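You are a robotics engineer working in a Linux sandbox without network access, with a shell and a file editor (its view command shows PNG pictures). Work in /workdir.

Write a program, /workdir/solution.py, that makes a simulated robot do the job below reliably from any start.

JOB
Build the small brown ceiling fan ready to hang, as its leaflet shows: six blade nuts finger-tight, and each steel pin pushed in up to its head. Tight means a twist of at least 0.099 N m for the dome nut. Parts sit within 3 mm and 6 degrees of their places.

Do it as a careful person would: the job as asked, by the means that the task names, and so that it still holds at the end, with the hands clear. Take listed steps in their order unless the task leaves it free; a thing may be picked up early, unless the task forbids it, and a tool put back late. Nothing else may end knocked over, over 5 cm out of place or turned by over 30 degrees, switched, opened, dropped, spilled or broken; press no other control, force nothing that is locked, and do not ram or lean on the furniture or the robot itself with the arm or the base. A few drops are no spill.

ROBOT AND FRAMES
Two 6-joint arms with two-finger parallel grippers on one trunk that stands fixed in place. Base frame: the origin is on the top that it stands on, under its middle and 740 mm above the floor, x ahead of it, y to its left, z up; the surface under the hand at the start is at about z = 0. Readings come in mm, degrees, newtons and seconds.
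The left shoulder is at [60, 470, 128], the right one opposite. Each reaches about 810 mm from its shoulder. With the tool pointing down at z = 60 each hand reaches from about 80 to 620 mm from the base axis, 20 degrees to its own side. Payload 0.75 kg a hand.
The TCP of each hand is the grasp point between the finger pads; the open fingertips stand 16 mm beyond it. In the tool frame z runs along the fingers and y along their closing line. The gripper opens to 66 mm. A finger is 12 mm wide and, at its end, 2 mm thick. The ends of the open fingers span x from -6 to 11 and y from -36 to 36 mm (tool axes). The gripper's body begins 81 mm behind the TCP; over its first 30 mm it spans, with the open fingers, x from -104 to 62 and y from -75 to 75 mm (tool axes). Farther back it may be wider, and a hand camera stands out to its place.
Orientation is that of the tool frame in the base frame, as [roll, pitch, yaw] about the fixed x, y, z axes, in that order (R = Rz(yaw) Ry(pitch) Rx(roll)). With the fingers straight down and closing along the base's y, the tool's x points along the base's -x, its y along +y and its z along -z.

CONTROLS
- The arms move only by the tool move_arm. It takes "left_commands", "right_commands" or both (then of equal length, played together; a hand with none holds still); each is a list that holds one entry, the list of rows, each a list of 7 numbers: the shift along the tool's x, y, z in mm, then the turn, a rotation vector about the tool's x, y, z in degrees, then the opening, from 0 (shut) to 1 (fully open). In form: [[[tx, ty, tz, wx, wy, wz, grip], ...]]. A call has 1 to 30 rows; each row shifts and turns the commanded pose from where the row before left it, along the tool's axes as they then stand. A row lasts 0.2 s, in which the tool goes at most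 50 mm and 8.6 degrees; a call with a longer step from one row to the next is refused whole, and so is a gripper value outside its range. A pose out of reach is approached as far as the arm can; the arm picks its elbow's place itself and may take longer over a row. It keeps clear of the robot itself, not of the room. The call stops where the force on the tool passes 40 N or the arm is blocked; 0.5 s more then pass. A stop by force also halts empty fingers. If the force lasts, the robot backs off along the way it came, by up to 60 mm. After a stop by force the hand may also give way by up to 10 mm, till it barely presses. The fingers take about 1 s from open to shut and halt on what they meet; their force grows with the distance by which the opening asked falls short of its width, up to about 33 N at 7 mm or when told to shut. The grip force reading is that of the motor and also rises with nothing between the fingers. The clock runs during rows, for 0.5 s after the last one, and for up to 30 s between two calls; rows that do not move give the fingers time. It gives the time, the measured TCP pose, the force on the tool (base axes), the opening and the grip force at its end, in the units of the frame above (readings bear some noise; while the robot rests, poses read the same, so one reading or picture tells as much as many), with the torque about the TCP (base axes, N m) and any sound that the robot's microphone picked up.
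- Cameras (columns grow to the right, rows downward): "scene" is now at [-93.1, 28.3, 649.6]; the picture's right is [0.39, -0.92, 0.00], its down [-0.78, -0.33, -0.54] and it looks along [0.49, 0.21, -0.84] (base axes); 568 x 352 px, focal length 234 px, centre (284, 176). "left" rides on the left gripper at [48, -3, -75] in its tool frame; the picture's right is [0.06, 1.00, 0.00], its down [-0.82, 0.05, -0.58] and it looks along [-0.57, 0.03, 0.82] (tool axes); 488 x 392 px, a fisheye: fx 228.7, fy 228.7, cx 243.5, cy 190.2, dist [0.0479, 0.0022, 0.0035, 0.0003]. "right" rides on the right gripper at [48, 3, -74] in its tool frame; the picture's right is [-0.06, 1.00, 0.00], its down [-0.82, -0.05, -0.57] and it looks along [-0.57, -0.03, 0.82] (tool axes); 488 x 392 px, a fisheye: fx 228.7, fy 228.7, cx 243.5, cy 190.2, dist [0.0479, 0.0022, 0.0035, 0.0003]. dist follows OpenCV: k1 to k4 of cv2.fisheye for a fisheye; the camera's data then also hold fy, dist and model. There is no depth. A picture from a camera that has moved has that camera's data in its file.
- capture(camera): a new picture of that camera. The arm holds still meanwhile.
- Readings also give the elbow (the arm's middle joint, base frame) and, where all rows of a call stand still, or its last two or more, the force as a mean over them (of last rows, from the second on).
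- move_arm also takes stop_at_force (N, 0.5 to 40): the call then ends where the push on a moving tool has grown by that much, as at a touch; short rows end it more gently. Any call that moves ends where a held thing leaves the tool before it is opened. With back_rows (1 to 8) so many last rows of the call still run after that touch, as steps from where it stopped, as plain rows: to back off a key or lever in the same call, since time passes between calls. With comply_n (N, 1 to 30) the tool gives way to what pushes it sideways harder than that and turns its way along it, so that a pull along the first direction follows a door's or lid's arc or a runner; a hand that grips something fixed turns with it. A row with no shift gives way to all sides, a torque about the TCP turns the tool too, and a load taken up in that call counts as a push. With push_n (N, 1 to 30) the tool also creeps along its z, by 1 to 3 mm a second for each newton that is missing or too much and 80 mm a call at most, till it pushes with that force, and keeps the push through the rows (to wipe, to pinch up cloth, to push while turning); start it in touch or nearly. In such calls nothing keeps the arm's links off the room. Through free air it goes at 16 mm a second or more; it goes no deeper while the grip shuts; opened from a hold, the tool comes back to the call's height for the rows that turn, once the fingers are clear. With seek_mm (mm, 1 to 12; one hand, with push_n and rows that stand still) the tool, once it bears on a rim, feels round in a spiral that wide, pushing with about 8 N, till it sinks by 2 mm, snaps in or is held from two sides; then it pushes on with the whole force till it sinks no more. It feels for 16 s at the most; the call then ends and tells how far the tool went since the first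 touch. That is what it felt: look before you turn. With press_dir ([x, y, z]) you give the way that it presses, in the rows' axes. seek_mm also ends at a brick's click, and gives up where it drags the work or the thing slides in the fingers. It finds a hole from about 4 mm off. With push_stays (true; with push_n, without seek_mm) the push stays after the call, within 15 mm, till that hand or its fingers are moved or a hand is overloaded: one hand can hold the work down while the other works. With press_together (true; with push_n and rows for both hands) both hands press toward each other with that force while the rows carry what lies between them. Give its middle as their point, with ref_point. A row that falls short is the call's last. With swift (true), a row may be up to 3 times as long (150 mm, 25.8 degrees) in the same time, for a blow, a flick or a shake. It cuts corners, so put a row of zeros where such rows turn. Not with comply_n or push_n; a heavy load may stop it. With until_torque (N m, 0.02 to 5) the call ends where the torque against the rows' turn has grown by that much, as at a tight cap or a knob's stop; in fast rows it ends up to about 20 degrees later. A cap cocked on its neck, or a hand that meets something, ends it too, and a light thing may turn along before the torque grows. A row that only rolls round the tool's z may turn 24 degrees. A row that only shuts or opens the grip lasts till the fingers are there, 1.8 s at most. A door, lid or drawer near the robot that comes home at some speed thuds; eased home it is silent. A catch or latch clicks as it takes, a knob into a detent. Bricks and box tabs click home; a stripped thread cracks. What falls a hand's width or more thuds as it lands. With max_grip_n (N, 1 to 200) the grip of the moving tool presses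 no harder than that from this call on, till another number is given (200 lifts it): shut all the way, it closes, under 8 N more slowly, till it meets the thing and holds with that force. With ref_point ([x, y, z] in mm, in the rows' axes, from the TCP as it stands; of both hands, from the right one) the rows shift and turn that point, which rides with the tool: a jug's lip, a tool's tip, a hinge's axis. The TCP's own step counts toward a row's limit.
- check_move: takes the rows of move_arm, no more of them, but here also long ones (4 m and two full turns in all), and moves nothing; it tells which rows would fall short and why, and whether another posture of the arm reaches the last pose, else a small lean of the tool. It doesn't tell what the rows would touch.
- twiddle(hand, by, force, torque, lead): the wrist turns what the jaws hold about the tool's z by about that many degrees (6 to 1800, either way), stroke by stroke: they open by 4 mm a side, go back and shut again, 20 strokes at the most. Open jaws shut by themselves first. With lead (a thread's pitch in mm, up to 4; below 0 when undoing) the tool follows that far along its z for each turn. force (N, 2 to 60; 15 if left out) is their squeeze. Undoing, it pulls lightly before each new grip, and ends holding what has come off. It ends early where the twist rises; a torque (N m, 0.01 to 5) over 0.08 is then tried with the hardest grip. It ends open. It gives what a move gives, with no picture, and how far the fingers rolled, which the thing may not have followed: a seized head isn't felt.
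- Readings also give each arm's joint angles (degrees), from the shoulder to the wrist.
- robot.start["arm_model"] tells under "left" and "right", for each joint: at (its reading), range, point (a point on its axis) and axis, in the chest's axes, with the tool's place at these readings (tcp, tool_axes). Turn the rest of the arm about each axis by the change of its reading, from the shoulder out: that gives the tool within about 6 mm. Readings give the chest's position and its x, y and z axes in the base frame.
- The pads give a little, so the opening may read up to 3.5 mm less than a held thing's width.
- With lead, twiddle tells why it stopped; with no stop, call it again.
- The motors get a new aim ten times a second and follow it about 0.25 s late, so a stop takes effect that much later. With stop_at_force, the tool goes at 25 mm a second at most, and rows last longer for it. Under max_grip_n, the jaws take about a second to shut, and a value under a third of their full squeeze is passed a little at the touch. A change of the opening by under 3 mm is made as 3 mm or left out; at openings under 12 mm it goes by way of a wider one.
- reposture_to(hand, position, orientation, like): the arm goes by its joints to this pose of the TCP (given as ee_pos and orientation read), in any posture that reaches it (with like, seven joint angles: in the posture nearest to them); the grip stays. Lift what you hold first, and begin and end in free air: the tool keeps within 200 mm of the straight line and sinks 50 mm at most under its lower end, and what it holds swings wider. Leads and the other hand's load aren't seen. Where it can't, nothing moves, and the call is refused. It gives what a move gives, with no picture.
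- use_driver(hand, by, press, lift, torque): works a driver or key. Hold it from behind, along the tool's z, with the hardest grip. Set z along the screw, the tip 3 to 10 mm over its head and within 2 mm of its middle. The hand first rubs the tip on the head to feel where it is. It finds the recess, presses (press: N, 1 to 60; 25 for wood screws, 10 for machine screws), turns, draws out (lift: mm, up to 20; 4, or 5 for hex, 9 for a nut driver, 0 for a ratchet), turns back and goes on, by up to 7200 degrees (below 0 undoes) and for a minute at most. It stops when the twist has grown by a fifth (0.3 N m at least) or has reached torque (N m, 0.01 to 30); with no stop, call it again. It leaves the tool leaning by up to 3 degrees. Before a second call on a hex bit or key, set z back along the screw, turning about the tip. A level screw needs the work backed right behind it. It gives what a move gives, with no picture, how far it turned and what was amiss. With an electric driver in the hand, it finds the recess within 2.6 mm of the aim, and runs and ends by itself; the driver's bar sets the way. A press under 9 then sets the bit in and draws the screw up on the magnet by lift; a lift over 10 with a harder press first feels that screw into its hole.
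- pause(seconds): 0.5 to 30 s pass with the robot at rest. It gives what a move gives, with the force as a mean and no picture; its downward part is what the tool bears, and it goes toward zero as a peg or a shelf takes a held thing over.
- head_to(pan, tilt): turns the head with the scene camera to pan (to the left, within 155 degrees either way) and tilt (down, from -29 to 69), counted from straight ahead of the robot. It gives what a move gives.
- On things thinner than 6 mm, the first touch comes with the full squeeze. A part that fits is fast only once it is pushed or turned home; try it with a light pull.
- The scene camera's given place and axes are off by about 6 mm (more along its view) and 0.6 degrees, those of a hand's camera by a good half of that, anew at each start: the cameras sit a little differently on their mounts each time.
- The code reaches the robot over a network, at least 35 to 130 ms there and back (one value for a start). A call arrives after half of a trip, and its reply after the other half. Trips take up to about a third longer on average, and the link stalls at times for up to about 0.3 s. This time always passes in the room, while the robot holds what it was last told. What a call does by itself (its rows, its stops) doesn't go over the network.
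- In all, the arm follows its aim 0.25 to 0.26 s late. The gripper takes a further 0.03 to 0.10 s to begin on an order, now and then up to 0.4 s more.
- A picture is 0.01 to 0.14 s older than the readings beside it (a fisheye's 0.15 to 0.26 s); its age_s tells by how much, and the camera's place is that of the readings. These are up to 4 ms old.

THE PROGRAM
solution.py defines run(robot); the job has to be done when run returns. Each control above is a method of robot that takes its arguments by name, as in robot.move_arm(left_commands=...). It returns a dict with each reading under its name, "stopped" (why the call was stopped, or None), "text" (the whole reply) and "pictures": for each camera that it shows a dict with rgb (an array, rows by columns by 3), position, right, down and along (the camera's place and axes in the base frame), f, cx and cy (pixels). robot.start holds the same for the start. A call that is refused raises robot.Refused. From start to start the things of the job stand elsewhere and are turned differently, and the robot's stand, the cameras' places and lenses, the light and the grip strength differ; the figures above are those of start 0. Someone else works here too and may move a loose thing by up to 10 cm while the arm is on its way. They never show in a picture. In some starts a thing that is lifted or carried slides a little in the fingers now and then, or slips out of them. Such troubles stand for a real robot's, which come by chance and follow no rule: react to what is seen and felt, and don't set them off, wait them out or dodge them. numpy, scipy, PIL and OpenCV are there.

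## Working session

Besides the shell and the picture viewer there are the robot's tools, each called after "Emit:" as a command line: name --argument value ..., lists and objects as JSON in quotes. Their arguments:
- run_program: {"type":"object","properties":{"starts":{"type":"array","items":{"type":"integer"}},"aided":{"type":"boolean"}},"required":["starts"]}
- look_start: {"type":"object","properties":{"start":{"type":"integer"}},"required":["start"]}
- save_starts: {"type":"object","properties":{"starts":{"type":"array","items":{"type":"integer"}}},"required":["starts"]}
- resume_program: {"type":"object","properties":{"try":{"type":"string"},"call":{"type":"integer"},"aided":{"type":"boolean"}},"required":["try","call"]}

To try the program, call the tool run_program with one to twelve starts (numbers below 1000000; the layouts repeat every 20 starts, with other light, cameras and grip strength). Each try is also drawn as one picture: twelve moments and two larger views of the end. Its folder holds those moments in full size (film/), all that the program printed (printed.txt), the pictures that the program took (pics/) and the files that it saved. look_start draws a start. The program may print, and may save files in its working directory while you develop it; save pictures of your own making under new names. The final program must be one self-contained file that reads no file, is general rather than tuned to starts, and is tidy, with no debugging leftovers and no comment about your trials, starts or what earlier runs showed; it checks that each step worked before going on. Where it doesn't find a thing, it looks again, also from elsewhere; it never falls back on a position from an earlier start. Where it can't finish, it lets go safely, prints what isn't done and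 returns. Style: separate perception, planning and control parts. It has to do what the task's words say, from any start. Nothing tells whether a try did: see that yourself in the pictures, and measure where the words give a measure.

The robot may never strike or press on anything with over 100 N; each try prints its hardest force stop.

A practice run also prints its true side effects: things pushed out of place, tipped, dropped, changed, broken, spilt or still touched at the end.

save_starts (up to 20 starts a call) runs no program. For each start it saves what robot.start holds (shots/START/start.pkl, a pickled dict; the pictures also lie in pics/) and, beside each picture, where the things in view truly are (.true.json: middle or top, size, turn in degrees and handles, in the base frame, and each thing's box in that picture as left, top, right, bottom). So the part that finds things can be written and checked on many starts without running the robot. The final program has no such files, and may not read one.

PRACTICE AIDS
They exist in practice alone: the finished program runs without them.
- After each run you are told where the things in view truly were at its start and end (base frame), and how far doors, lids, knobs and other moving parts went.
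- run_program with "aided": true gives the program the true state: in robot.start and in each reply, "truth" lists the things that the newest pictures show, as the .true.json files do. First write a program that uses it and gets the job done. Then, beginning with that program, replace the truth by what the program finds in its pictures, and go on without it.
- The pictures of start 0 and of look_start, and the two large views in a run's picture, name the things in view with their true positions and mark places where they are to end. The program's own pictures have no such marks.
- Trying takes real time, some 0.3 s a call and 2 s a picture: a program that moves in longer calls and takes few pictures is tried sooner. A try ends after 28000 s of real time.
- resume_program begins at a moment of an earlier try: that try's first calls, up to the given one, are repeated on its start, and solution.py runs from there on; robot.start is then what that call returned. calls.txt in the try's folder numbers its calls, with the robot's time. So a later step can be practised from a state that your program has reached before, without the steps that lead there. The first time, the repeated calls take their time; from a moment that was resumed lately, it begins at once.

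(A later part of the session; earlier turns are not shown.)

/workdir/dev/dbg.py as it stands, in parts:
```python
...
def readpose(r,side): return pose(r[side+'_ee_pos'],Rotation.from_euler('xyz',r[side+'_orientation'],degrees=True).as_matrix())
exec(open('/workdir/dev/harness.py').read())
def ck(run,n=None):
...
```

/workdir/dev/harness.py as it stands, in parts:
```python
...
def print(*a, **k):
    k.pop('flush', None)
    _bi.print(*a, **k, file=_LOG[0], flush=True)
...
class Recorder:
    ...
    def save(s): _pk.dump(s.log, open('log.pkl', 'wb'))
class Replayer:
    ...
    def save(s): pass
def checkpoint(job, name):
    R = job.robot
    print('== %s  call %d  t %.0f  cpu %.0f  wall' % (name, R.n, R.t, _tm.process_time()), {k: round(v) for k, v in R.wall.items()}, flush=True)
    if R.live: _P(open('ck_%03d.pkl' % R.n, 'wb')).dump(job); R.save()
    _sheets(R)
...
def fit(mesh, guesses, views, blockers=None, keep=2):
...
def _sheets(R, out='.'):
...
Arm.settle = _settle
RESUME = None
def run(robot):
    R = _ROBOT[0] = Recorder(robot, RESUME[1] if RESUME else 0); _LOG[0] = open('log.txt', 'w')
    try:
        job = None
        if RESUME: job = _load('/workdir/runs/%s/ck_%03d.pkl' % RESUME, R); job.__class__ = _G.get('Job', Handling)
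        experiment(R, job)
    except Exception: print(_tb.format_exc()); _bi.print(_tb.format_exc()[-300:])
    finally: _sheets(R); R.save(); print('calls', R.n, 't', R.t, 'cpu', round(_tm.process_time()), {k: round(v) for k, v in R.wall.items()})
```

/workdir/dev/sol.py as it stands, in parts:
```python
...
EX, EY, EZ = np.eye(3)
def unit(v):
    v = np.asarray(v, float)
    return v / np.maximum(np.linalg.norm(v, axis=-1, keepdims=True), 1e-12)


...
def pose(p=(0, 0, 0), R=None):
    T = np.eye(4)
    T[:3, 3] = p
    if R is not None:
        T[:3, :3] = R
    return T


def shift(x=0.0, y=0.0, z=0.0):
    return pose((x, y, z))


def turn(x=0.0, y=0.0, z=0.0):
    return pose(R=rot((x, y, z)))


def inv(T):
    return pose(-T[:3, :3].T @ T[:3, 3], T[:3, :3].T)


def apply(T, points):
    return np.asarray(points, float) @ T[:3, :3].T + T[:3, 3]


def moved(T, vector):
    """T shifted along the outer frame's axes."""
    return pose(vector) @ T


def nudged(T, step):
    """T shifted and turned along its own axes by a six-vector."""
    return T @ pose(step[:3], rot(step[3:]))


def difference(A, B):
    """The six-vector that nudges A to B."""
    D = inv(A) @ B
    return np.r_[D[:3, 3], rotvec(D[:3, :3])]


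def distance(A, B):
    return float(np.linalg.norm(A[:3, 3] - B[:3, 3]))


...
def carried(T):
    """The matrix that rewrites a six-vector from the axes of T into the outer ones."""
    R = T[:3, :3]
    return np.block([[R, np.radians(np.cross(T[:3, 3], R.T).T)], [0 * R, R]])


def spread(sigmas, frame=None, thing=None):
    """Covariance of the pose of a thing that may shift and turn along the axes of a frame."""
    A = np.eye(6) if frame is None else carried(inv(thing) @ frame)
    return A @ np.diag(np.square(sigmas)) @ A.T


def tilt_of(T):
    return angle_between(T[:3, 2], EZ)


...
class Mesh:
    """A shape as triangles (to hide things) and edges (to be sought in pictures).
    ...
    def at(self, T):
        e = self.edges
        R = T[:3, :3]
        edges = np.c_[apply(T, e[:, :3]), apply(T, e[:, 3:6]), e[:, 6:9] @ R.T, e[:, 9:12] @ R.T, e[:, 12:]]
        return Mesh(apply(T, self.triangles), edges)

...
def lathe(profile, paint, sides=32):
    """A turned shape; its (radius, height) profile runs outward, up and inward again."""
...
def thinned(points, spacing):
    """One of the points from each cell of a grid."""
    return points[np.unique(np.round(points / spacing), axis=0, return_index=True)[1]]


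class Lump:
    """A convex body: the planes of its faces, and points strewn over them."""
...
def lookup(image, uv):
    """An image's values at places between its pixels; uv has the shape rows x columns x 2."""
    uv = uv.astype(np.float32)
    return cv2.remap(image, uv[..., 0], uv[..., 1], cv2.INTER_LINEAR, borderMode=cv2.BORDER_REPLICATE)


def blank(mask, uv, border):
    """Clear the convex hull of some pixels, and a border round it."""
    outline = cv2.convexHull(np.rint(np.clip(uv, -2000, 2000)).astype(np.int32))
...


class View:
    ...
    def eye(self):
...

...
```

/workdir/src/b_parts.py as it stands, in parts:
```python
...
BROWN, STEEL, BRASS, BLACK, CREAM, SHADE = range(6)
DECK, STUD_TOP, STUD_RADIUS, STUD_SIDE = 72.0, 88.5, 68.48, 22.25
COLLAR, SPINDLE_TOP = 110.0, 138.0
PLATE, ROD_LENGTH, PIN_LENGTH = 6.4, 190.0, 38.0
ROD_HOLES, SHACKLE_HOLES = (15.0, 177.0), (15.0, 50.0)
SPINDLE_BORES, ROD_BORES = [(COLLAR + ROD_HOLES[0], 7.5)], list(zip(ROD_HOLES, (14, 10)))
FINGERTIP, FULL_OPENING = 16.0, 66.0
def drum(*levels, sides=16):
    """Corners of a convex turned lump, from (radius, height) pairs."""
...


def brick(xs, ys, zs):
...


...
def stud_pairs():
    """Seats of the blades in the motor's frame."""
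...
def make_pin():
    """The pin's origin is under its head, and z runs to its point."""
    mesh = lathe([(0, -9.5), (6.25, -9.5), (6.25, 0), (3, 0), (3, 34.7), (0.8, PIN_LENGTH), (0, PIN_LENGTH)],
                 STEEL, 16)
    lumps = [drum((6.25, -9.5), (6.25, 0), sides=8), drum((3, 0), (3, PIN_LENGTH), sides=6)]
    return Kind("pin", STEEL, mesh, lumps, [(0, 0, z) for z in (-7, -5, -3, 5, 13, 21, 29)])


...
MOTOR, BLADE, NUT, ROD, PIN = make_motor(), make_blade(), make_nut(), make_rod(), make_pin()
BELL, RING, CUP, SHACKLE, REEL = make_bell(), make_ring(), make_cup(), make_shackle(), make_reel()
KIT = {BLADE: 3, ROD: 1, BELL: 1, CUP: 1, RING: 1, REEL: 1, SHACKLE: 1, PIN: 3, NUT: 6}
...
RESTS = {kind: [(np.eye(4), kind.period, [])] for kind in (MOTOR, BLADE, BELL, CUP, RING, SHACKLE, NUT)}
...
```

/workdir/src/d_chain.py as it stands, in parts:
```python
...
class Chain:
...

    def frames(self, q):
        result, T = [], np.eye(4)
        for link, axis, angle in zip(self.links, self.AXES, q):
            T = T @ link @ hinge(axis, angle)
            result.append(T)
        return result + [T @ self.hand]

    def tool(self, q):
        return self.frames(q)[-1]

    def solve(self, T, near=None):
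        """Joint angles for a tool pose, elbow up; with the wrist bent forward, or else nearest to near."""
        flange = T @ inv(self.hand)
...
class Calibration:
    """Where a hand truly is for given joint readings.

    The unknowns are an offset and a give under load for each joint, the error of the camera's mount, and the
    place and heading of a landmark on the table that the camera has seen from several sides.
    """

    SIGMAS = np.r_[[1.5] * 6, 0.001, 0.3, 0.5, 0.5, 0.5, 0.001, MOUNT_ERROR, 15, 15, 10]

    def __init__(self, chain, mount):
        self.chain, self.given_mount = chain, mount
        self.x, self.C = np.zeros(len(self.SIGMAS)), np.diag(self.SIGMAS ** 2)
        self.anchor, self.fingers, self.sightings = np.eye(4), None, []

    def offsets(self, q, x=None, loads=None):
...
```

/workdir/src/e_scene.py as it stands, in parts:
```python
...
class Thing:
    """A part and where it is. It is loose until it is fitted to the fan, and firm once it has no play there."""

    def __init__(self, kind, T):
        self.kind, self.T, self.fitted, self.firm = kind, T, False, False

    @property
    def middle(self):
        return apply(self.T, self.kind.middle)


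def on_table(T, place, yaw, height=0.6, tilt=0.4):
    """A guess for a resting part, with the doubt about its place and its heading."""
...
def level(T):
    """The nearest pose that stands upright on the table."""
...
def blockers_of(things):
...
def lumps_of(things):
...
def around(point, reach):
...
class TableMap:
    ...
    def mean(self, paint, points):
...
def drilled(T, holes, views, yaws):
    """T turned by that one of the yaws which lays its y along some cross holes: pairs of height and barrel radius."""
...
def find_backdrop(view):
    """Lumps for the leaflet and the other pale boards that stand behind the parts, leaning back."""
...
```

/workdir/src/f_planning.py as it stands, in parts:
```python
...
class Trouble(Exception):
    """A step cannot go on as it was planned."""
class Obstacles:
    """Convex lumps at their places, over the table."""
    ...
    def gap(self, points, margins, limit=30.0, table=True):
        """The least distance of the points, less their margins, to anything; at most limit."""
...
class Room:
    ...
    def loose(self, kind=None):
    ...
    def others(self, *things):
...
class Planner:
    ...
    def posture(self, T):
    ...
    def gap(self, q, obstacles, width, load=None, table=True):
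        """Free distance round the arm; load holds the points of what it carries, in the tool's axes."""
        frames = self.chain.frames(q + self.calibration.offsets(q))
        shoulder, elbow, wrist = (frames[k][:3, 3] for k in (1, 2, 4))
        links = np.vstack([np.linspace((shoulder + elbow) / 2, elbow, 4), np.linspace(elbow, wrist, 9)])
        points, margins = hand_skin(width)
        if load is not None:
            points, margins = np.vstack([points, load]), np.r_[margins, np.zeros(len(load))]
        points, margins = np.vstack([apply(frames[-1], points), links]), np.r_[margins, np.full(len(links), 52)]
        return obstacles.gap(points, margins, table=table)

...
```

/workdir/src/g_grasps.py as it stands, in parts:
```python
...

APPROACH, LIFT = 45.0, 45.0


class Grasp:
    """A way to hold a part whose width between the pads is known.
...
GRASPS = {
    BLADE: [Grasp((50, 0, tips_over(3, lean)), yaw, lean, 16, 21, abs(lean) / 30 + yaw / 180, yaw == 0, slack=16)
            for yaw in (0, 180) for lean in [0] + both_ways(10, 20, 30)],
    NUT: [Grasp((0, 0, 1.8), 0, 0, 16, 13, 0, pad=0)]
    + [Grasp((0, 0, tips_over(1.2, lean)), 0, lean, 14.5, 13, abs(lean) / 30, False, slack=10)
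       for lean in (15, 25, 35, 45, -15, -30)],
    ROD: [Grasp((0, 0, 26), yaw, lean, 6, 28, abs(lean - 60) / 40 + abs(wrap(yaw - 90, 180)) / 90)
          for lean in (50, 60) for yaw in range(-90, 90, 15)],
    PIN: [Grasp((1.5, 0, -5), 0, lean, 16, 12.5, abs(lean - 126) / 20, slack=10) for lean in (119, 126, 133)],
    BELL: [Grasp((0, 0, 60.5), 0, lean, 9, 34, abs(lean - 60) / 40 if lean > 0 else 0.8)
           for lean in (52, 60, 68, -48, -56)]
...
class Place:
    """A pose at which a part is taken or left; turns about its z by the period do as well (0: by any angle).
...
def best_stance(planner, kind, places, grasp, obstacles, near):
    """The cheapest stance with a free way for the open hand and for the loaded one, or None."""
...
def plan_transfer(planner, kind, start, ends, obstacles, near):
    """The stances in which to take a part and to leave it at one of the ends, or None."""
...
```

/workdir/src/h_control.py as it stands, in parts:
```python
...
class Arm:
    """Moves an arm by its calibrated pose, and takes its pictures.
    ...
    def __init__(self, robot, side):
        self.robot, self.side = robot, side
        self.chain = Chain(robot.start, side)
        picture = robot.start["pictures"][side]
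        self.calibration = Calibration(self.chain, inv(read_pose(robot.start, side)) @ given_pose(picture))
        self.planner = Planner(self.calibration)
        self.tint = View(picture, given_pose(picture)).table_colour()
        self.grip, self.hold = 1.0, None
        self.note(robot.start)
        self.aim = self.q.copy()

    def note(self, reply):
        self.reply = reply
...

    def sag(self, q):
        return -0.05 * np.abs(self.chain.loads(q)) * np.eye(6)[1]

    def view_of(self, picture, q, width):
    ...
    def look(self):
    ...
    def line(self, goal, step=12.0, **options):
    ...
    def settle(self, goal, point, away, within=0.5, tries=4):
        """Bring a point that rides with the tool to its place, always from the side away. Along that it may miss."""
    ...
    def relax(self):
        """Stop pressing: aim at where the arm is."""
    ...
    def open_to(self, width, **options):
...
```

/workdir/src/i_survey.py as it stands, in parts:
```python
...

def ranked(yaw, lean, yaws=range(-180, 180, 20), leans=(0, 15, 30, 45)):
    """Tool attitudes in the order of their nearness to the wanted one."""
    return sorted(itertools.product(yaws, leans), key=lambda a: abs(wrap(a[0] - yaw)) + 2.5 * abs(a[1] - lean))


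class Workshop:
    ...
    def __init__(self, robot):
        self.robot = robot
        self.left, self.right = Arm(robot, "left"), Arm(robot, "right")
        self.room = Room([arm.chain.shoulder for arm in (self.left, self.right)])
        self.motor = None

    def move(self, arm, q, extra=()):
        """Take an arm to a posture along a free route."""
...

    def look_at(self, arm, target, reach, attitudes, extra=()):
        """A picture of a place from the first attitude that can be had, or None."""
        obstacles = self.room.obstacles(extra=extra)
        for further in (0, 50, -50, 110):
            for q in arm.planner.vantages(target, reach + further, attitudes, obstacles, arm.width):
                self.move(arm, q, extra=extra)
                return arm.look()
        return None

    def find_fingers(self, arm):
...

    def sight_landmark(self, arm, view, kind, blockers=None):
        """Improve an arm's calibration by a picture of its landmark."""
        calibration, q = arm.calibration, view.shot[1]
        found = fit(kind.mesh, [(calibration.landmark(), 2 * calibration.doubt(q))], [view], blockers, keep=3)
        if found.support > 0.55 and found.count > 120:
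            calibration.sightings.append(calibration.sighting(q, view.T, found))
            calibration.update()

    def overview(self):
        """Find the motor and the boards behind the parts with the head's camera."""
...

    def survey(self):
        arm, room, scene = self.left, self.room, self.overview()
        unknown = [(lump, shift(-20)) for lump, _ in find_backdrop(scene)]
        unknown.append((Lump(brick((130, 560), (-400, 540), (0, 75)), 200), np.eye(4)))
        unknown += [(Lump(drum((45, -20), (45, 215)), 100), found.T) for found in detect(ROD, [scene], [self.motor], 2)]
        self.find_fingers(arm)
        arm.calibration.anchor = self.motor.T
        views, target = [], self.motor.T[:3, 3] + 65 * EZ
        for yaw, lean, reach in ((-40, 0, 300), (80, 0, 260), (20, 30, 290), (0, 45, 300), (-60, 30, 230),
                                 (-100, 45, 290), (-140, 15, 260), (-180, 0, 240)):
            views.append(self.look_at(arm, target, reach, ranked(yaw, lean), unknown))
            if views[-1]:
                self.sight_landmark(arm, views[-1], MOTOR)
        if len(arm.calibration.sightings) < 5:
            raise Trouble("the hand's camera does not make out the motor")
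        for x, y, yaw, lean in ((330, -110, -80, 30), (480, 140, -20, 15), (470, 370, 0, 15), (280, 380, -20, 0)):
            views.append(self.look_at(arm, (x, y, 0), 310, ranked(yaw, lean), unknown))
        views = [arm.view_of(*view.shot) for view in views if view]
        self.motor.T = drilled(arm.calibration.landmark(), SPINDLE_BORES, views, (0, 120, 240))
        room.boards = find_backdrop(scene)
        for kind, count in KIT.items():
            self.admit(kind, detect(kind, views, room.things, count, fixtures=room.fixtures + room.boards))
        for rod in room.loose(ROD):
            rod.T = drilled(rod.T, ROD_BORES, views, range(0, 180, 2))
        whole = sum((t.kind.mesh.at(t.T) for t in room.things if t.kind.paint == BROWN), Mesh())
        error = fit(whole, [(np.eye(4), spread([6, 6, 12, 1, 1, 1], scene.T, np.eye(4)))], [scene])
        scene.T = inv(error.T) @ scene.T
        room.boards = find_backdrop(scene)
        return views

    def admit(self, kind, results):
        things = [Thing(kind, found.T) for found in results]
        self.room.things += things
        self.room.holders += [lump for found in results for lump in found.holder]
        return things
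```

```bash
cd /workdir; python - <<'P'
def sub(f, *pairs):
    s=open(f).read()
    for a,b in pairs:
        assert a in s, (f,a)
        s=s.replace(a,b)
    open(f,'w').write(s)
sub('src/b_parts.py',
('''    mesh = lathe([(0, -9.5), (6.25, -9.5), (6.25, 0), (3, 0), (3, 34.7), (0.8, PIN_LENGTH), (0, PIN_LENGTH)],
                 STEEL, 16)''','''    mesh = lathe([(0, -9.5), (5.4, -9.5), (6.25, -8.65), (6.25, 0), (3, 0), (3, 34.7), (0.8, PIN_LENGTH),
                  (0, PIN_LENGTH)], STEEL, 16)'''))
sub('src/d_chain.py',
('''    place and heading of a landmark on the table that the camera has seen from several sides.
''','''    place and heading of a landmark on the table that the camera has seen from several sides. The base moves the
    whole arm so that it agrees with the other one about the landmark.
'''),
("        self.anchor, self.fingers, self.sightings = np.eye(4), None, []","        self.base, self.anchor, self.fingers, self.sightings = np.eye(4), np.eye(4), None, []"),
('''    def tool(self, q):
        return self.chain.tool(q + self.offsets(q))

    def solve(self, T, near=None):
        true = self.chain.solve(T, near)''','''    def frames(self, q):
        return self.base @ np.array(self.chain.frames(q + self.offsets(q)))

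    def tool(self, q):
        return self.frames(q)[-1]

    def solve(self, T, near=None):
        true = self.chain.solve(inv(self.base) @ T, near)'''))
sub('src/f_planning.py',("frames = self.chain.frames(q + self.calibration.offsets(q))","frames = self.calibration.frames(q)"))
sub('src/e_scene.py',('''    """A part and where it is. It is loose until it is fitted to the fan, and firm once it has no play there."""

    def __init__(self, kind, T):
        self.kind, self.T, self.fitted, self.firm = kind, T, False, False
''','''    """A part and where it is. It is loose until it is fitted to the fan, and firm once it has no play there."""

    def __init__(self, kind, T):
        self.kind, self.T, self.fitted, self.firm = kind, T, False, False
        self.play = np.zeros((6, 6))
'''))
s=open('src/g_grasps.py').read()
a=s.index("    ROD: [Grasp"); b=s.index("    BELL: [Grasp")
s=s[:a]+'''    ROD: [Grasp((0, 0, 170), 90, lean, 6, 20, abs(lean - 12) / 40) for lean in (0, 12, 24)],
    PIN: [Grasp((1.5, 0, -5), 0, lean, 16, 12.5, cost, slack=10) for lean, cost in ((120, 0), (126, 0), (133, 1))],
'''+s[b:]
s+='''

def can_take(planner, thing, obstacles, near):
    place = Place(thing.T, thing.kind.period)
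    return any(best_stance(planner, thing.kind, [place], grasp, obstacles, near) for grasp in GRASPS[thing.kind])


def free_spots(kind, lumps, near, area=(90, 560, -160, 515), cell=5.0):
    """Places at which a part may be laid down, the roomiest first."""
    low = np.array(area[::2])
    grid = np.ones(((np.array(area[1::2]) - low) / cell).astype(int)[::-1], np.uint8)
    grid[[0, -1]] = grid[:, [0, -1]] = 0
    for lump, T in lumps:
        if apply(T, lump.corners)[:, 2].min() < 130:
            blank(grid, (apply(T, lump.corners)[:, :2] - low) / cell, 1)
    clearance = cell * cv2.distanceTransform(grid, cv2.DIST_L2, 5)
    rest = next((T for T, _, holder in RESTS[kind] if not holder), None)
    if rest is None:
        return
    points = brick(np.arange(area[0], area[1], 10), np.arange(area[2], area[3], 10), [0])
    period = kind.period if kind.period > 60 or tilt_of(rest) > 45 else 0
    yaws, scores = (0, -25, 25, -50, 50, -90, 90) if period else (0,), []
    for yaw in yaws:
        outline = thinned(apply(turn(z=yaw) @ rest, kind.skin)[:, :2], 12)
        gaps = lookup(clearance, (points[:, None, :2] + outline - low) / cell).min(1)
        score = np.minimum(gaps, 60) - np.linalg.norm(points[:, :2] - near[:2], axis=1) / 25 - abs(yaw) / 10
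        scores.append(np.where(gaps > 10, score, -np.inf))
    scores = np.array(scores)
    while np.isfinite(scores.max()):
        i, k = np.unravel_index(scores.argmax(), scores.shape)
        yield Place(pose(points[k]) @ turn(z=yaws[i]) @ rest, period)
        scores[i, np.linalg.norm(points - points[k], axis=1) < 35] = -np.inf


class Joint:
    """How a part goes onto its host. The seat, the way out of it and the peek are in the host's frame.

    The two begin to hold each other at that depth along the way, with the tip of the part leading. At the peek the
    camera sees both. The play is the covariance of the seated part's pose, and the side, a yaw and a lean of the
    tool, is the one from which the result is best checked.
    """

    def __init__(self, kind, host, seat, period, depth, peek, play, way=EZ, tip=0.0, side=None):
        self.kind, self.host, self.seat, self.period, self.depth = kind, host, seat, period, depth
        self.peek, self.play, self.way, self.tip, self.side = np.array(peek, float), play, way, tip * EZ, side

    def place(self, host, reach=None):
        """The seat, with the way to the height of the peek, or by that reach."""
        return Place(host.T @ self.seat, self.period, (reach or self.peek @ self.way) * host.T[:3, :3] @ self.way)


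def blade_joint(seat):
    play = spread([0.6, 0.6, 0.6, 1, 5, 1], shift(x=14), np.eye(4))
    return Joint(BLADE, MOTOR, seat, 360, STUD_TOP - DECK, seat[:3, :3] @ (-28, 0, 30), play)


def nut_joint(seat, side):
    seat = seat @ shift(0, side * STUD_SIDE, PLATE)
    return Joint(NUT, MOTOR, seat, 0, STUD_TOP - DECK - PLATE, 34 * EZ, spread([0.3, 0.3, 0.5, 1, 1, 20]))


def socket_joint(kind, host, z, side):
    play = spread([0.3, 0.3, 0.2, 0.6, 0.6, 3], shift(z=14), np.eye(4))
    return Joint(kind, host, shift(z=z), 180, 28, 44 * EZ, play, side=side)


def sleeve_joint(kind, z, bore=0.0):
    play = spread([0.7, 0.7, 0.3, 1, 1, 0.1])
    return Joint(kind, ROD, shift(z=z), 0, ROD_LENGTH - z - bore, (ROD_LENGTH - z + 16) * EZ, play, tip=bore)


def pin_joint(host, z):
    play = spread([0.3, 0.3, 0.5, 1.5, 1.5, 0.1])
    return Joint(PIN, host, shift(0, 14, z) @ turn(x=90), 0, PIN_LENGTH, (0, 52, -5), play, EY, PIN_LENGTH, (0, 45))


BLADE_JOINTS = [(blade_joint(seat), [nut_joint(seat, side) for side in (-1, 1)]) for seat in stud_pairs()]
HANGER_JOINTS = [
    socket_joint(ROD, MOTOR, COLLAR, (-90, 45)), pin_joint(ROD, ROD_HOLES[0]),
    sleeve_joint(BELL, -13, 49), sleeve_joint(RING, 53), sleeve_joint(CUP, 65),
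    socket_joint(SHACKLE, ROD, ROD_HOLES[1] - SHACKLE_HOLES[0], (-90, 45)), pin_joint(SHACKLE, SHACKLE_HOLES[0]),
    Joint(REEL, SHACKLE, shift(z=SHACKLE_HOLES[1]) @ turn(x=90), 0, 26, 42 * EZ, spread([0.4, 0.4, 0.7, 1, 1, 0.1])),
    pin_joint(SHACKLE, SHACKLE_HOLES[1])]
'''
open('src/g_grasps.py','w').write(s)

s=open('src/i_survey.py').read()
a=s.index("    def survey(self):")
s=s[:a]+'''    def survey(self):
        arm, room, scene = self.left, self.room, self.overview()
        unknown = UNSEEN + [(lump, shift(-20)) for lump, _ in find_backdrop(scene)]
        unknown += [(Lump(drum((45, -20), (45, 215)), 100), found.T) for found in detect(ROD, [scene], [self.motor], 2)]
        views = self.calibrate(arm, self.motor, ROUND_THE_MOTOR, unknown)
        self.motor.T = drilled(arm.calibration.landmark(), SPINDLE_BORES, views, (0, 120, 240))
        for x, y, reach, yaw, lean in OVER_THE_TABLE:
            views.append(self.look_at(arm, self.motor.T[:3, 3] + (x, y, 0), reach, ranked(yaw, lean), unknown))
        views = [view for view in views if view]
        room.boards = find_backdrop(scene)
        for kind, count in KIT.items():
            self.admit(kind, detect(kind, views, room.things, count, fixtures=room.fixtures + room.boards))
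        whole = sum((t.kind.mesh.at(t.T) for t in room.things if t.kind.paint == BROWN), Mesh())
        error = fit(whole, [(np.eye(4), spread([6, 6, 12, 1, 1, 1], scene.T, np.eye(4)))], [scene])
        scene.T = inv(error.T) @ scene.T
        room.boards = find_backdrop(scene)
        for kind, count in KIT.items():
            while len(room.loose(kind)) < count and self.search(kind):
                pass
        return views

    def calibrate(self, arm, landmark, sides, unknown):
        """Find an arm's errors by looking at a thing from several sides. Gives the views."""
        self.find_fingers(arm)
        arm.calibration.anchor, views = landmark.T, []
        target = apply(landmark.T, landmark.kind.core.mean(0))
        for yaw, lean, reach in sides:
            view = self.look_at(arm, target, reach, ranked(yaw, lean), unknown)
            if view:
                self.sight_landmark(arm, view, landmark.kind)
                views.append(view)
        if len(arm.calibration.sightings) < 0.6 * len(sides):
            raise Trouble(f"the {arm.side} hand's camera does not make out the {landmark.kind.name}")
        return [arm.view_of(*view.shot) for view in views]

    def call_right_arm(self):
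        """Calibrate the right arm on the blade that lies nearest to it, or else on the motor."""
        arm, calibration = self.right, self.right.calibration
        self.go_home(self.left)
        if not calibration.sightings:
            landmark = min(self.room.loose(BLADE) + [self.motor], key=lambda t: t.T[1, 3])
            try:
                self.calibrate(arm, landmark, FROM_THE_RIGHT, UNSEEN)
            except Trouble:
                calibration.sightings.clear()
                raise
            calibration.base = landmark.T @ inv(calibration.landmark())

    def search(self, kind, near=None):
        """Look for a part that is missing: first round the place where it was, then all over the table."""
        middle, room, views = self.motor.T[:3, 3], self.room, []
        spots = [middle + (x, y, 0) for x, y, *_ in OVER_THE_TABLE]
        if near is not None:
            spots = [near * (1, 1, 0)] * 2 + sorted(spots, key=lambda spot: np.linalg.norm(spot - near))
        for spot in spots:
            self.glances += 1
            view = self.look_at(self.left, spot, 270, ranked(137.5 * self.glances, 15), UNSEEN)
            views += [view] if view else []
            if view and len(views) > 1:
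                found = detect(kind, views[-4:], room.things, 1, around(spot, 140), room.fixtures + room.boards)
                if found:
                    return self.admit(kind, found)
        return []

    def admit(self, kind, results):
        things = [Thing(kind, found.T) for found in results]
        self.room.things += things
        self.room.holders += [lump for found in results for lump in found.holder]
        return things
'''
s=s.replace('''def ranked(''','''# Yaw, lean and distance of the views of a landmark; and places of the table, from the motor, with those of their views
ROUND_THE_MOTOR = ((-40, 0, 300), (80, 0, 260), (20, 30, 290), (0, 45, 300), (-60, 30, 230), (-100, 45, 290),
                   (-140, 15, 260), (-180, 0, 240))
FROM_THE_RIGHT = ((40, 0, 300), (-40, 15, 250), (40, 30, 260), (100, 30, 280), (140, 0, 220))
OVER_THE_TABLE = ((100, 40, 220, -160, 15), (90, -70, 230, -120, 15), (0, -260, 310, -80, 30), (-130, -130, 280, -80, 15),
                  (130, -80, 240, -40, 15), (160, 50, 230, -20, 15), (150, 180, 230, -20, 15), (10, 150, 230, -20, 15),
                  (-110, 210, 260, -60, 0), (100, 270, 230, -100, 30), (40, 290, 260, 40, 30))
UNSEEN = [(Lump(brick((130, 560), (-500, 540), (0, 75)), 200), np.eye(4))]


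def ranked(''',1).replace('''        self.motor = None
''','''        self.motor, self.glances = None, 0
''').replace('''    def look_at(''','''    def go_home(self, arm):
        if np.abs(arm.q - arm.home).max() > 5:
            self.move(arm, arm.home)

    def look_at(''',1).replace("def sight_landmark(self, arm, view, kind, blockers=None):","def sight_landmark(self, arm, view, kind):").replace("[view], blockers, keep=3)","[view], keep=3)")
open('src/i_survey.py','w').write(s)
sub('src/h_control.py',("        self.aim = self.q.copy()\n\n    def note","        self.aim, self.home = self.q.copy(), self.q.copy()\n\n    def note"))
P
cat > src/j_handling.py <<'P'


# ======================================================================================
# Control: taking, carrying and leaving parts under the eye of the hand's camera
# ======================================================================================

PADS = shift(4, 0, 8)


class Missing(Trouble):
    """A part is not where it was thought to be."""

    def __init__(self, thing):
        super().__init__(f"the {thing.kind.name} is not where it was")
        self.thing = thing


class Hold:
    """A part in the fingers: its pose in the tool's axes with the doubt about it, and the opening that it makes."""

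    def __init__(self, thing, grasp, seen, width):
        self.thing, self.grasp, self.width = thing, grasp, width
        slid = difference(PADS, seen @ grasp.T @ PADS) * (1, 0, 1, 0, 1, 0)
        self.T = nudged(PADS, slid) @ inv(PADS) @ inv(grasp.T)
        self.C = spread([0.8, 0.5, 0.8, 0.8, 2.5, 3 if thing.kind is ROD else 1], PADS, self.T)

    @property
    def skin(self):
        return apply(self.T, self.thing.kind.skin)


def fit_near_or_far(mesh, T, near, far, view, blockers=None):
    """A fit within the near covariance, unless one within the far covariance is clearly better."""
    found = fit(mesh, [(T, near)], [view], blockers)
    if found.support < 0.8:
        other = fit(mesh, [(T, far)], [view], blockers, keep=3)
        if other.score > found.score + 0.07 and other.count > 0.75 * found.count:
            return other
    return found


def convincing(found):
    return found.support > 0.55 and found.count > 20


class Handling(Workshop):
    """Moves parts about."""

    def go_to(self, arm, tool):
        q = arm.planner.posture(tool)
        if q is None:
            raise Trouble("a pose is out of reach")
        self.move(arm, q)

    def see_loose(self, thing, view, doubt=2.5):
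        """Fit a resting part near where it is thought to be."""
        round_ = not thing.kind.period and abs(thing.T[2, 2]) > 0.99
        guesses = [on_table(thing.T, doubt, 0.1 if round_ else 4)]
        found = fit(thing.kind.mesh, guesses, [view], blockers_of(self.room.others(thing)))
        if not convincing(found) or found.support + 0.5 * found.contrast < 0.75:
            raise Missing(thing)
        thing.T = found.T

    def see_held(self, arm, view):
        hold, tool = arm.hold, arm.tool
        self.feel_held(arm)
        near = hold.C + spread([0.3, 0.05, 0.3, 0.1, 1, 0.1], PADS, hold.T)
        far = hold.C + spread([3, 0.3, 4, 0.5, 7, 1], PADS, hold.T)
        blockers = blockers_of(self.room.others(hold.thing))
        found = fit_near_or_far(hold.thing.kind.mesh, tool @ hold.T, near, far, view, blockers)
        if found.support > 0.45:
            hold.T, hold.C = inv(tool) @ found.T, found.C
        hold.thing.T = tool @ hold.T

    @staticmethod
    def feel_held(arm):
        hold = arm.hold
        hold.thing.T = arm.tool @ hold.T
        if arm.width < hold.width - min(3.0, 0.5 * hold.width):
            raise Missing(hold.thing)

    def see_fan(self, view):
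        """Follow the fan over the table. Gives the motor's pose as it seems here, with the arm's own errors."""
        firm, motor = [t for t in self.room.things if t.firm], self.motor.T
        error = spread([0.5] * 3 + [0.15] * 3, view.T, motor)
        near, far = (error + spread([s, s, 0, 0, 0, s]) for s in (1.2, 5))
        mesh = sum((t.kind.mesh.at(inv(motor) @ t.T) for t in firm), Mesh())
        found = fit_near_or_far(mesh, motor, near, far, view, blockers_of(self.room.others(*firm)))
        if not convincing(found) or found.count < 60:
            return motor
        change = level(found.T) @ inv(motor)
        for thing in self.room.things:
            if thing.fitted:
                thing.T = change @ thing.T
        return found.T

    def see_host(self, host, view):
        """The pose of a part of the fan as it seems here."""
        guess = self.see_fan(view) @ inv(self.motor.T) @ host.T
        if host.firm:
            return guess
        C = host.play + spread([0.7] * 3 + [0.15] * 3, view.T, guess)
        found = fit(host.kind.mesh, [(guess, C)], [view], blockers_of(self.room.others(host)))
        return found.T if convincing(found) else guess

    def take(self, arm, thing, stance):
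        """Grasp a part. A resting one is sighted from close by first, and lifted afterwards."""
        grasp, turning, before = stance.grasp, inv(thing.T) @ stance.T, thing.T
        arm.grip = grasp.opening / FULL_OPENING
        self.go_to(arm, stance.tool @ shift(z=-APPROACH))
        if not thing.fitted:
            self.see_loose(thing, arm.look())
            if np.linalg.norm(apply(thing.T, grasp.point) - apply(before, grasp.point)) > 7:
                raise Trouble(f"the {thing.kind.name} has moved")
        tool = thing.T @ turning @ grasp.T
        arm.line(tool @ shift(z=-APPROACH / 2), 9, rest=0)
        arm.line(tool @ shift(z=-4), 7)
        arm.settle(tool @ shift(z=-4), (0, 0, 12), -tool[:3, 2], 0.6)
        arm.line(arm.tool @ shift(z=difference(arm.tool, tool)[2]), 3, touching=True)
        width = arm.open_to(0, max_grip_n=SQUEEZE.get(thing.kind, 200))
        if not max(grasp.width - 3.5, 0.3 * grasp.width) < width < grasp.width + 1:
            arm.open_to(grasp.opening)
            raise Missing(thing)
        thing.T = thing.T @ turning
        arm.hold = Hold(thing, grasp, inv(arm.tool) @ thing.T, width)
        if not thing.fitted:
            arm.line(moved(arm.tool, stance.way), 8)
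            self.see_held(arm, arm.look())

    def put(self, arm, stance):
        """Lay the held part on the table."""
        thing = arm.hold.thing
        self.go_to(arm, moved(stance.T, stance.way) @ inv(arm.hold.T))
        self.see_held(arm, arm.look())
        arm.line(moved(stance.T, 0.3 * stance.way) @ inv(arm.hold.T), 8, rest=0)
        arm.line(moved(stance.T, 5 * EZ) @ inv(arm.hold.T), 4)
        self.advance(arm, stance.T, EZ, -1)
        self.let_go(arm)
        thing.T = moved(stance.T, (thing.T - stance.T)[:3, 3] * (1, 1, 0))
        self.see_loose(thing, arm.look())

    def align(self, arm, host, seat, peek):
        """Hold the part at an offset from its seat, as pictures show the two. Gives the host's pose."""
        def tool(T):
            return T @ pose(peek) @ seat @ inv(arm.hold.T)

        self.go_to(arm, tool(host.T))
        for _ in range(3):
            view = arm.look()
            self.see_held(arm, view)
            seen = self.see_host(host, view)
            step = difference(arm.tool, tool(seen))
            if np.linalg.norm(step[:3]) < 6 and np.linalg.norm(step[3:]) < 4:
                break
            arm.line(tool(seen))
        return seen

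    @staticmethod
    def poise(arm, goal, way, point, within=0.5):
        """Stop the held part short of its place by that way, with a point of it exactly in line."""
        tool = moved(goal, way) @ inv(arm.hold.T)
        arm.line(moved(tool, 6 * unit(way)), 9, rest=0)
        arm.line(tool, 4)
        arm.settle(tool, apply(arm.hold.T, point), way, within)

    def advance(self, arm, goal, way, short, **options):
        """Go straight on against a way till the held part is that short of its place. Gives the distance left."""
        def left():
            return ((arm.tool @ arm.hold.T)[:3, 3] - goal[:3, 3]) @ way

        arm.line(moved(arm.tool, way * (short - left())), 3 if left() - short < 40 else 7, touching=True, **options)
        self.feel_held(arm)
        return left()

    def driven_off(self, arm, host, seen, way):
        """How far a held pin has pushed its host along, instead of going into it."""
        pushed = spread([0.3, 5, 0.7, 1, 0.2, 2], seen, seen) + spread([0.3] * 3 + [0.1] * 3, arm.tool, seen)
        found = fit(host.kind.mesh, [(seen, pushed)], [arm.look()], blockers_of(self.room.others(host)))
        return (seen - found.T)[:3, 3] @ way if convincing(found) else 0.0

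    def insert(self, arm, joint, host, seat):
        """Slide the held part onto its seat. Where it does not go in, back off and aim anew."""
        way = host.T[:3, :3] @ joint.way
        across = unit(np.cross(way, arm.tool[:3, 1]))
        for a, b in ((0, 0), (0, 0), (1.3, 0), (-1.3, 0), (0, 1.3), (0, -1.3)):
            seen = self.align(arm, host, seat, joint.peek)
            goal = moved(seen @ seat, a * across + b * np.cross(way, across))
            self.poise(arm, goal, (joint.depth + 4) * way, joint.tip)
            for short in (joint.depth - 8, -2.5):
                left = self.advance(arm, goal, way, short)
                if joint.kind is PIN:
                    left += self.driven_off(arm, host, seen, way)
                else:
                    self.see_held(arm, arm.look())
                    left = (apply(arm.hold.thing.T, joint.tip) - apply(goal, joint.tip)) @ way
                if left > short + (4.5 if short > 0 else 7):
                    break
            else:
                return
            arm.relax()
            self.advance(arm, goal, way, joint.peek @ joint.way)
        raise Trouble(f"the {joint.kind.name} does not go in")

    @staticmethod
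    def let_go(arm):
        hold = arm.hold
        hold.thing.T = arm.tool @ hold.T
        arm.relax()
        arm.hold = None
        arm.open_to(hold.grasp.opening)
        arm.line(arm.tool @ shift(z=-APPROACH), 8)

    def withdraw(self, arm):
        """After a trouble, take the hand out from among the parts by the freest straight way."""
        if arm.hold:
            arm.open_to(0)
            try:
                self.feel_held(arm)
            except Missing:
                self.forget(arm.hold.thing)
                arm.hold = None
        obstacles, tool = self.room.obstacles([arm.hold and arm.hold.thing]), arm.tool
        load = arm.hold and arm.hold.skin

        def room(way):
            postures = [arm.planner.posture(moved(tool, s * way)) for s in (0.25, 0.5, 1)]
            return sum(-99 if q is None else arm.planner.gap(q, obstacles, arm.width, load) for q in postures)

        arm.relax()
        ways = [APPROACH * unit(way) for way in (EZ, -tool[:3, 2], EZ - tool[:3, 2])] + [0 * EZ]
        arm.line(moved(tool, max(ways[::-1], key=room)), 6, touching=True)

    def forget(self, thing):
        if thing in self.room.things:
            self.room.things.remove(thing)
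            self.lost.append(thing)
P
cat > src/k_job.py <<'P'


# ======================================================================================
# The job: the leaflet's steps, each checked before the next
# ======================================================================================

class Fetching(Handling):
    """Gets parts into the left hand, and moves those aside that would be in the way or out of its reach."""

    def persist(self, step, *arguments, tries=6):
        """Do a step, and after a trouble clear up and do it again."""
        for attempt in range(tries):
            try:
                while self.lost:
                    thing = self.lost.pop()
                    self.go_home(self.right)
                    self.search(thing.kind, thing.middle)
                return step(*arguments)
            except (Trouble, self.robot.Refused) as trouble:
                print(f"trouble: {trouble}")
                if attempt == tries - 1:
                    raise Trouble(str(trouble))
                if isinstance(trouble, Missing):
                    self.forget(trouble.thing)
                for arm in (self.left, self.right):
                    if not arm.at_home:
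                        self.withdraw(arm)

    def shadow(self, joints):
        """The lumps that blades will fill, level or drooping, with some room round them."""
        poses = [self.motor.T @ joint.seat @ shift(4, y) @ turn(y=droop)
                 for joint in joints for y in (-5, 5) for droop in (0, 10)]
        return [(lump, T) for T in poses for lump in BLADE.lumps]

    def plan(self, arm, thing, ends, at=None):
        start = Place(thing.T if at is None else at, thing.kind.period)
        return plan_transfer(arm.planner, thing.kind, start, ends, self.room.obstacles([thing]), arm.q)

    def takers(self, thing, obstacles):
        return [arm for arm in (self.left, self.right) if can_take(arm.planner, thing, obstacles, arm.q)]

    def park(self, thing, ends, depth=0):
        """Move a part to a free spot from which the left arm can take it to its ends."""
        room, arms = self.room, self.takers(thing, self.room.obstacles([thing]))
        future = self.shadow(self.open_joints)
        lumps = room.fixtures + room.boards + room.holders + lumps_of(room.things) + future
        later = room.obstacles([thing], future if thing.kind is not BLADE else ())
        spots = itertools.islice(free_spots(thing.kind, lumps, thing.T[:3, 3]), 40 if arms else 0)
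        for spot in spots:
            start = Place(spot.T, thing.kind.period)
            if not any(best_stance(self.left.planner, thing.kind, [start], grasp, later, self.left.q)
                       for grasp in GRASPS[thing.kind] if grasp.mounts and grasp.cost < 0.4):
                continue
            for arm in arms:
                if self.plan(arm, thing, [spot]):
                    return self.relocate(arm, thing, spot)
        for other in sorted(room.loose(), key=lambda t: distance(t.T, thing.T))[1:6]:
            if depth < 2 and not arms and self.takers(thing, room.obstacles([thing, other])):
                return self.park(other, ends, depth + 1)
        raise Trouble(f"no way to move the {thing.kind.name} aside")

    def relocate(self, arm, thing, spot):
        if arm is self.right:
            self.call_right_arm()
        plan = self.plan(arm, thing, [spot])
        if not plan:
            raise Trouble(f"no way to move the {thing.kind.name} aside")
        self.take(arm, thing, plan[0])
        self.put(arm, plan[1])
        self.go_home(self.right)

    def put_down(self, arm):
        """Lay whatever a hand holds on a free spot."""
        room, thing = self.room, arm.hold.thing
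        lumps = room.fixtures + room.boards + room.holders + lumps_of(room.others(thing))
        spots = free_spots(thing.kind, lumps + self.shadow(self.open_joints), thing.T[:3, 3])
        for spot in itertools.islice(spots, 60):
            stance = best_stance(arm.planner, thing.kind, [spot], arm.hold.grasp, room.obstacles([thing]), arm.q)
            if stance:
                return self.put(arm, stance)
        raise Trouble(f"no room to put the {thing.kind.name} down")

    def empty_hands(self):
        for arm in (self.right, self.left):
            if arm.hold:
                self.put_down(arm)
            self.go_home(self.right)

    def clear_for(self, joint):
        """Move aside what a blade would cover."""
        self.empty_hands()
        shadow, seat = self.shadow([joint]), self.motor.T @ joint.seat
        for _ in range(len(self.room.things)):
            near = [t for t in self.room.loose() if t.kind is not BLADE
                    and Obstacles(shadow).gap(t.middle[None], np.zeros(1), 200, table=False) < 160]
            covered = next((t for t in near if not can_take(self.left.planner, t, self.room.obstacles([t], shadow),
                                                            self.left.q)), None)
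            if not covered:
                return
            self.park(covered, None)

    def fetch(self, joint, host):
        """Take a part for a joint. Gives its seat in the host's frame, turned as the hand can best reach it."""
        arm, kind, ends = self.left, joint.kind, [joint.place(host)]
        self.empty_hands()
        for _ in range(5):
            things = self.room.loose(kind) or self.search(kind)
            if not things:
                raise Trouble(f"no {kind.name} is to be found")
            covered = Obstacles(self.shadow(self.open_joints) or self.room.fixtures)
            things.sort(key=lambda t: covered.gap(t.middle[None], np.zeros(1), 999, table=False) if kind is NUT
                        else np.linalg.norm(t.middle - arm.chain.shoulder))
            for thing in things:
                if kind is ROD:
                    self.find_holes(thing)
                plan = self.plan(arm, thing, ends)
                if plan:
                    self.take(arm, thing, plan[0])
                    return inv(host.T) @ plan[1].T
            self.park(things[0], ends)
        raise Trouble(f"no way to fetch the {kind.name}")

    def find_holes(self, rod):
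        """Look at the standing rod from several sides to tell which way its cross holes run."""
        views = [self.look_at(self.left, apply(rod.T, (0, 0, 60)), 150, ranked(yaw, 45)) for yaw in (-125, -65)]
        rod.T = drilled(rod.T, ROD_BORES, [view for view in views if view], range(0, 180, 2))


class Assembly(Fetching):
    """Builds the fan."""

    def __init__(self, robot):
        super().__init__(robot)
        self.open_joints, self.seated, self.done = [joint for joint, _ in BLADE_JOINTS], {}, []

    def host_of(self, joint):
        return next(t for t in self.room.things if t.fitted and t.kind is joint.host)

    def seat(self, joint, thing):
        """Count a part as one of the fan's."""
        host, A = self.host_of(joint), carried(inv(joint.seat))
        thing.T, thing.fitted, thing.play = host.T @ joint.seat, True, joint.play + A @ host.play @ A.T
        self.seated[joint] = thing

    def inspect(self, joint):
        """Where a part sits, from its seat and in the seat's axes. A part that is not there counts as missing."""
        arm, thing, host = self.left, self.seated[joint], self.host_of(joint)
        way = joint.seat[:3, :3].T @ joint.way
        for k, side in enumerate((joint.side, (-40, 45), (-100, 30))):
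            target = apply(host.T @ joint.seat, (0, 0, 12))
            view = self.look_at(arm, target, 130, ranked(*side)) if side else arm.look()
            if view:
                seat = self.see_host(host, view) @ joint.seat
                near, far = (joint.play + np.diag(np.r_[s * way, 0, 0, spin * (joint.period == 180)] ** 2)
                             for s, spin in ((1.5, 2), (8, 12)))
                found = fit_near_or_far(thing.kind.mesh, seat, near, far, view, blockers_of(self.room.others(thing)))
                if convincing(found):
                    return difference(seat, found.T)
        del self.seated[joint]
        raise Missing(thing)

    def reseat(self, joint, off):
        """Take hold of a part that sits proud or turned, and bring it home."""
        arm, thing, host = self.left, self.seated[joint], self.host_of(joint)
        thing.T = nudged(host.T @ joint.seat, off)
        place, obstacles = joint.place(host, 3), self.room.obstacles([thing])
        place.T = thing.T
        stances = [best_stance(arm.planner, thing.kind, [place], grasp, obstacles, arm.q)
                   for grasp in GRASPS[thing.kind] if grasp.mounts]
        if not any(stances):
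            raise Trouble(f"the {thing.kind.name} cannot be reached to set it right")
        stance = min(filter(None, stances), key=lambda s: s.cost + s.grasp.cost)
        goal = host.T @ joint.seat @ inv(thing.T) @ stance.T
        self.take(arm, thing, stance)
        try:
            arm.line(pose(thing.T[:3, 3], goal[:3, :3]) @ inv(arm.hold.T), 3, touching=True)
            self.advance(arm, goal, unit(place.way), -2.5)
        finally:
            self.let_go(arm)
            self.seat(joint, thing)

    def mount(self, joint):
        arm, host = self.left, self.host_of(joint)
        if joint not in self.seated:
            seat = self.fetch(joint, host)
            thing = arm.hold.thing
            self.insert(arm, joint, host, seat)
            self.seat(joint, thing)
            self.let_go(arm)
            self.seat(joint, thing)
        for _ in range(4):
            off = self.inspect(joint)
            proud = joint.seat[:3, :3] @ off[:3] @ joint.way
            if proud < {PIN: 1.0, BLADE: 4.5}.get(joint.kind, 2.0) and (joint.period != 180 or abs(off[5]) < 3.5):
                return
            self.reseat(joint, off)
        raise Trouble(f"the {joint.kind.name} does not sit in its place")

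    def look_at_fan(self, seat):
        view = self.look_at(self.left, (self.motor.T @ seat)[:3, 3], 200, ranked(-50, 15))
        if view:
            self.see_fan(view)

    def build(self):
        for number, (joint, nuts) in enumerate(BLADE_JOINTS, 1):
            self.persist(self.clear_for, joint)
            self.persist(self.mount, joint)
            self.open_joints.remove(joint)
            blade = self.seated[joint]
            blade.T = blade.T @ shift(x=14) @ turn(y=9) @ shift(x=-14)
            self.done.append(joint)
            for nut in nuts:
                self.persist(self.screw_on, nut)
                self.seat(joint, blade)
                self.done.append(nut)
        for joint in HANGER_JOINTS:
            self.persist(self.mount, joint)
            self.done.append(joint)
P
python - <<'P'
s=open('/workdir/src/g_grasps.py').read()
s=s.replace("APPROACH, LIFT = 45.0, 45.0\n","APPROACH, LIFT = 45.0, 45.0\nSQUEEZE = {NUT: 10, REEL: 15}\n")
open('/workdir/src/g_grasps.py','w').write(s)
s=open('/workdir/src/i_survey.py').read()
s=s.replace("self.motor, self.glances = None, 0","self.motor, self.glances, self.lost = None, 0, []").replace("        if np.abs(arm.q - arm.home).max() > 5:","        if not arm.at_home:")
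open('/workdir/src/i_survey.py','w').write(s)
s=open('/workdir/src/h_control.py').read()
s=s.replace('''    def sag(self''','''    @property
    def at_home(self):
        return np.abs(self.q - self.home).max() < 5

    def sag(self''')
open('/workdir/src/h_control.py','w').write(s)
s=open('/workdir/dev/harness.py').read()
s=s.replace("_G.get('Job', Handling)","Assembly")
s=s.replace("RESUME = None\n",'''_follow0, _FOL = Arm.follow, []
def _follow(self, path, rest=1, touching=False, **k):
    q0 = self.q.copy(); r = _follow0(self, path, rest, touching, **k)
    if not touching and rest and self.robot.live:
        h = self.hold; _FOL.append((self.side, q0, np.array(path), self.q.copy(), self._sent.copy(), h and h.thing.kind.name, h and h.T.copy()))
    return r
_send0 = Arm.send
def _send(self, *a, **k):
    r = _send0(self, *a, **k); self._sent = self.aim.copy(); return r
Arm.follow, Arm.send = _follow, _send
RESUME = None
''').replace("finally: _sheets(R); R.save();","finally: _sheets(R); R.save(); _pk.dump(_FOL, open('follow.pkl', 'wb'));")
open('/workdir/dev/harness.py','w').write(s)
P
cat > dev/x_survey.py <<'P'
_detect0 = detect
def detect(kind, *a, **k):
    r = _detect0(kind, *a, **k)
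    print('detect', kind.name, [(list(apply(f.T, kind.middle).round().astype(int).tolist()), round(f.merit, 2)) for f in r]); return r
def experiment(R, job):
    job = Assembly(R); seen = {}
    job.views = job.survey()
    checkpoint(job, 'surveyed')
P
tools/build.sh dev/harness.py dev/x_survey.py; python -c "
exec(open('/workdir/dev/dbg.py').read()); print('ok')"
```

```text
ok
```

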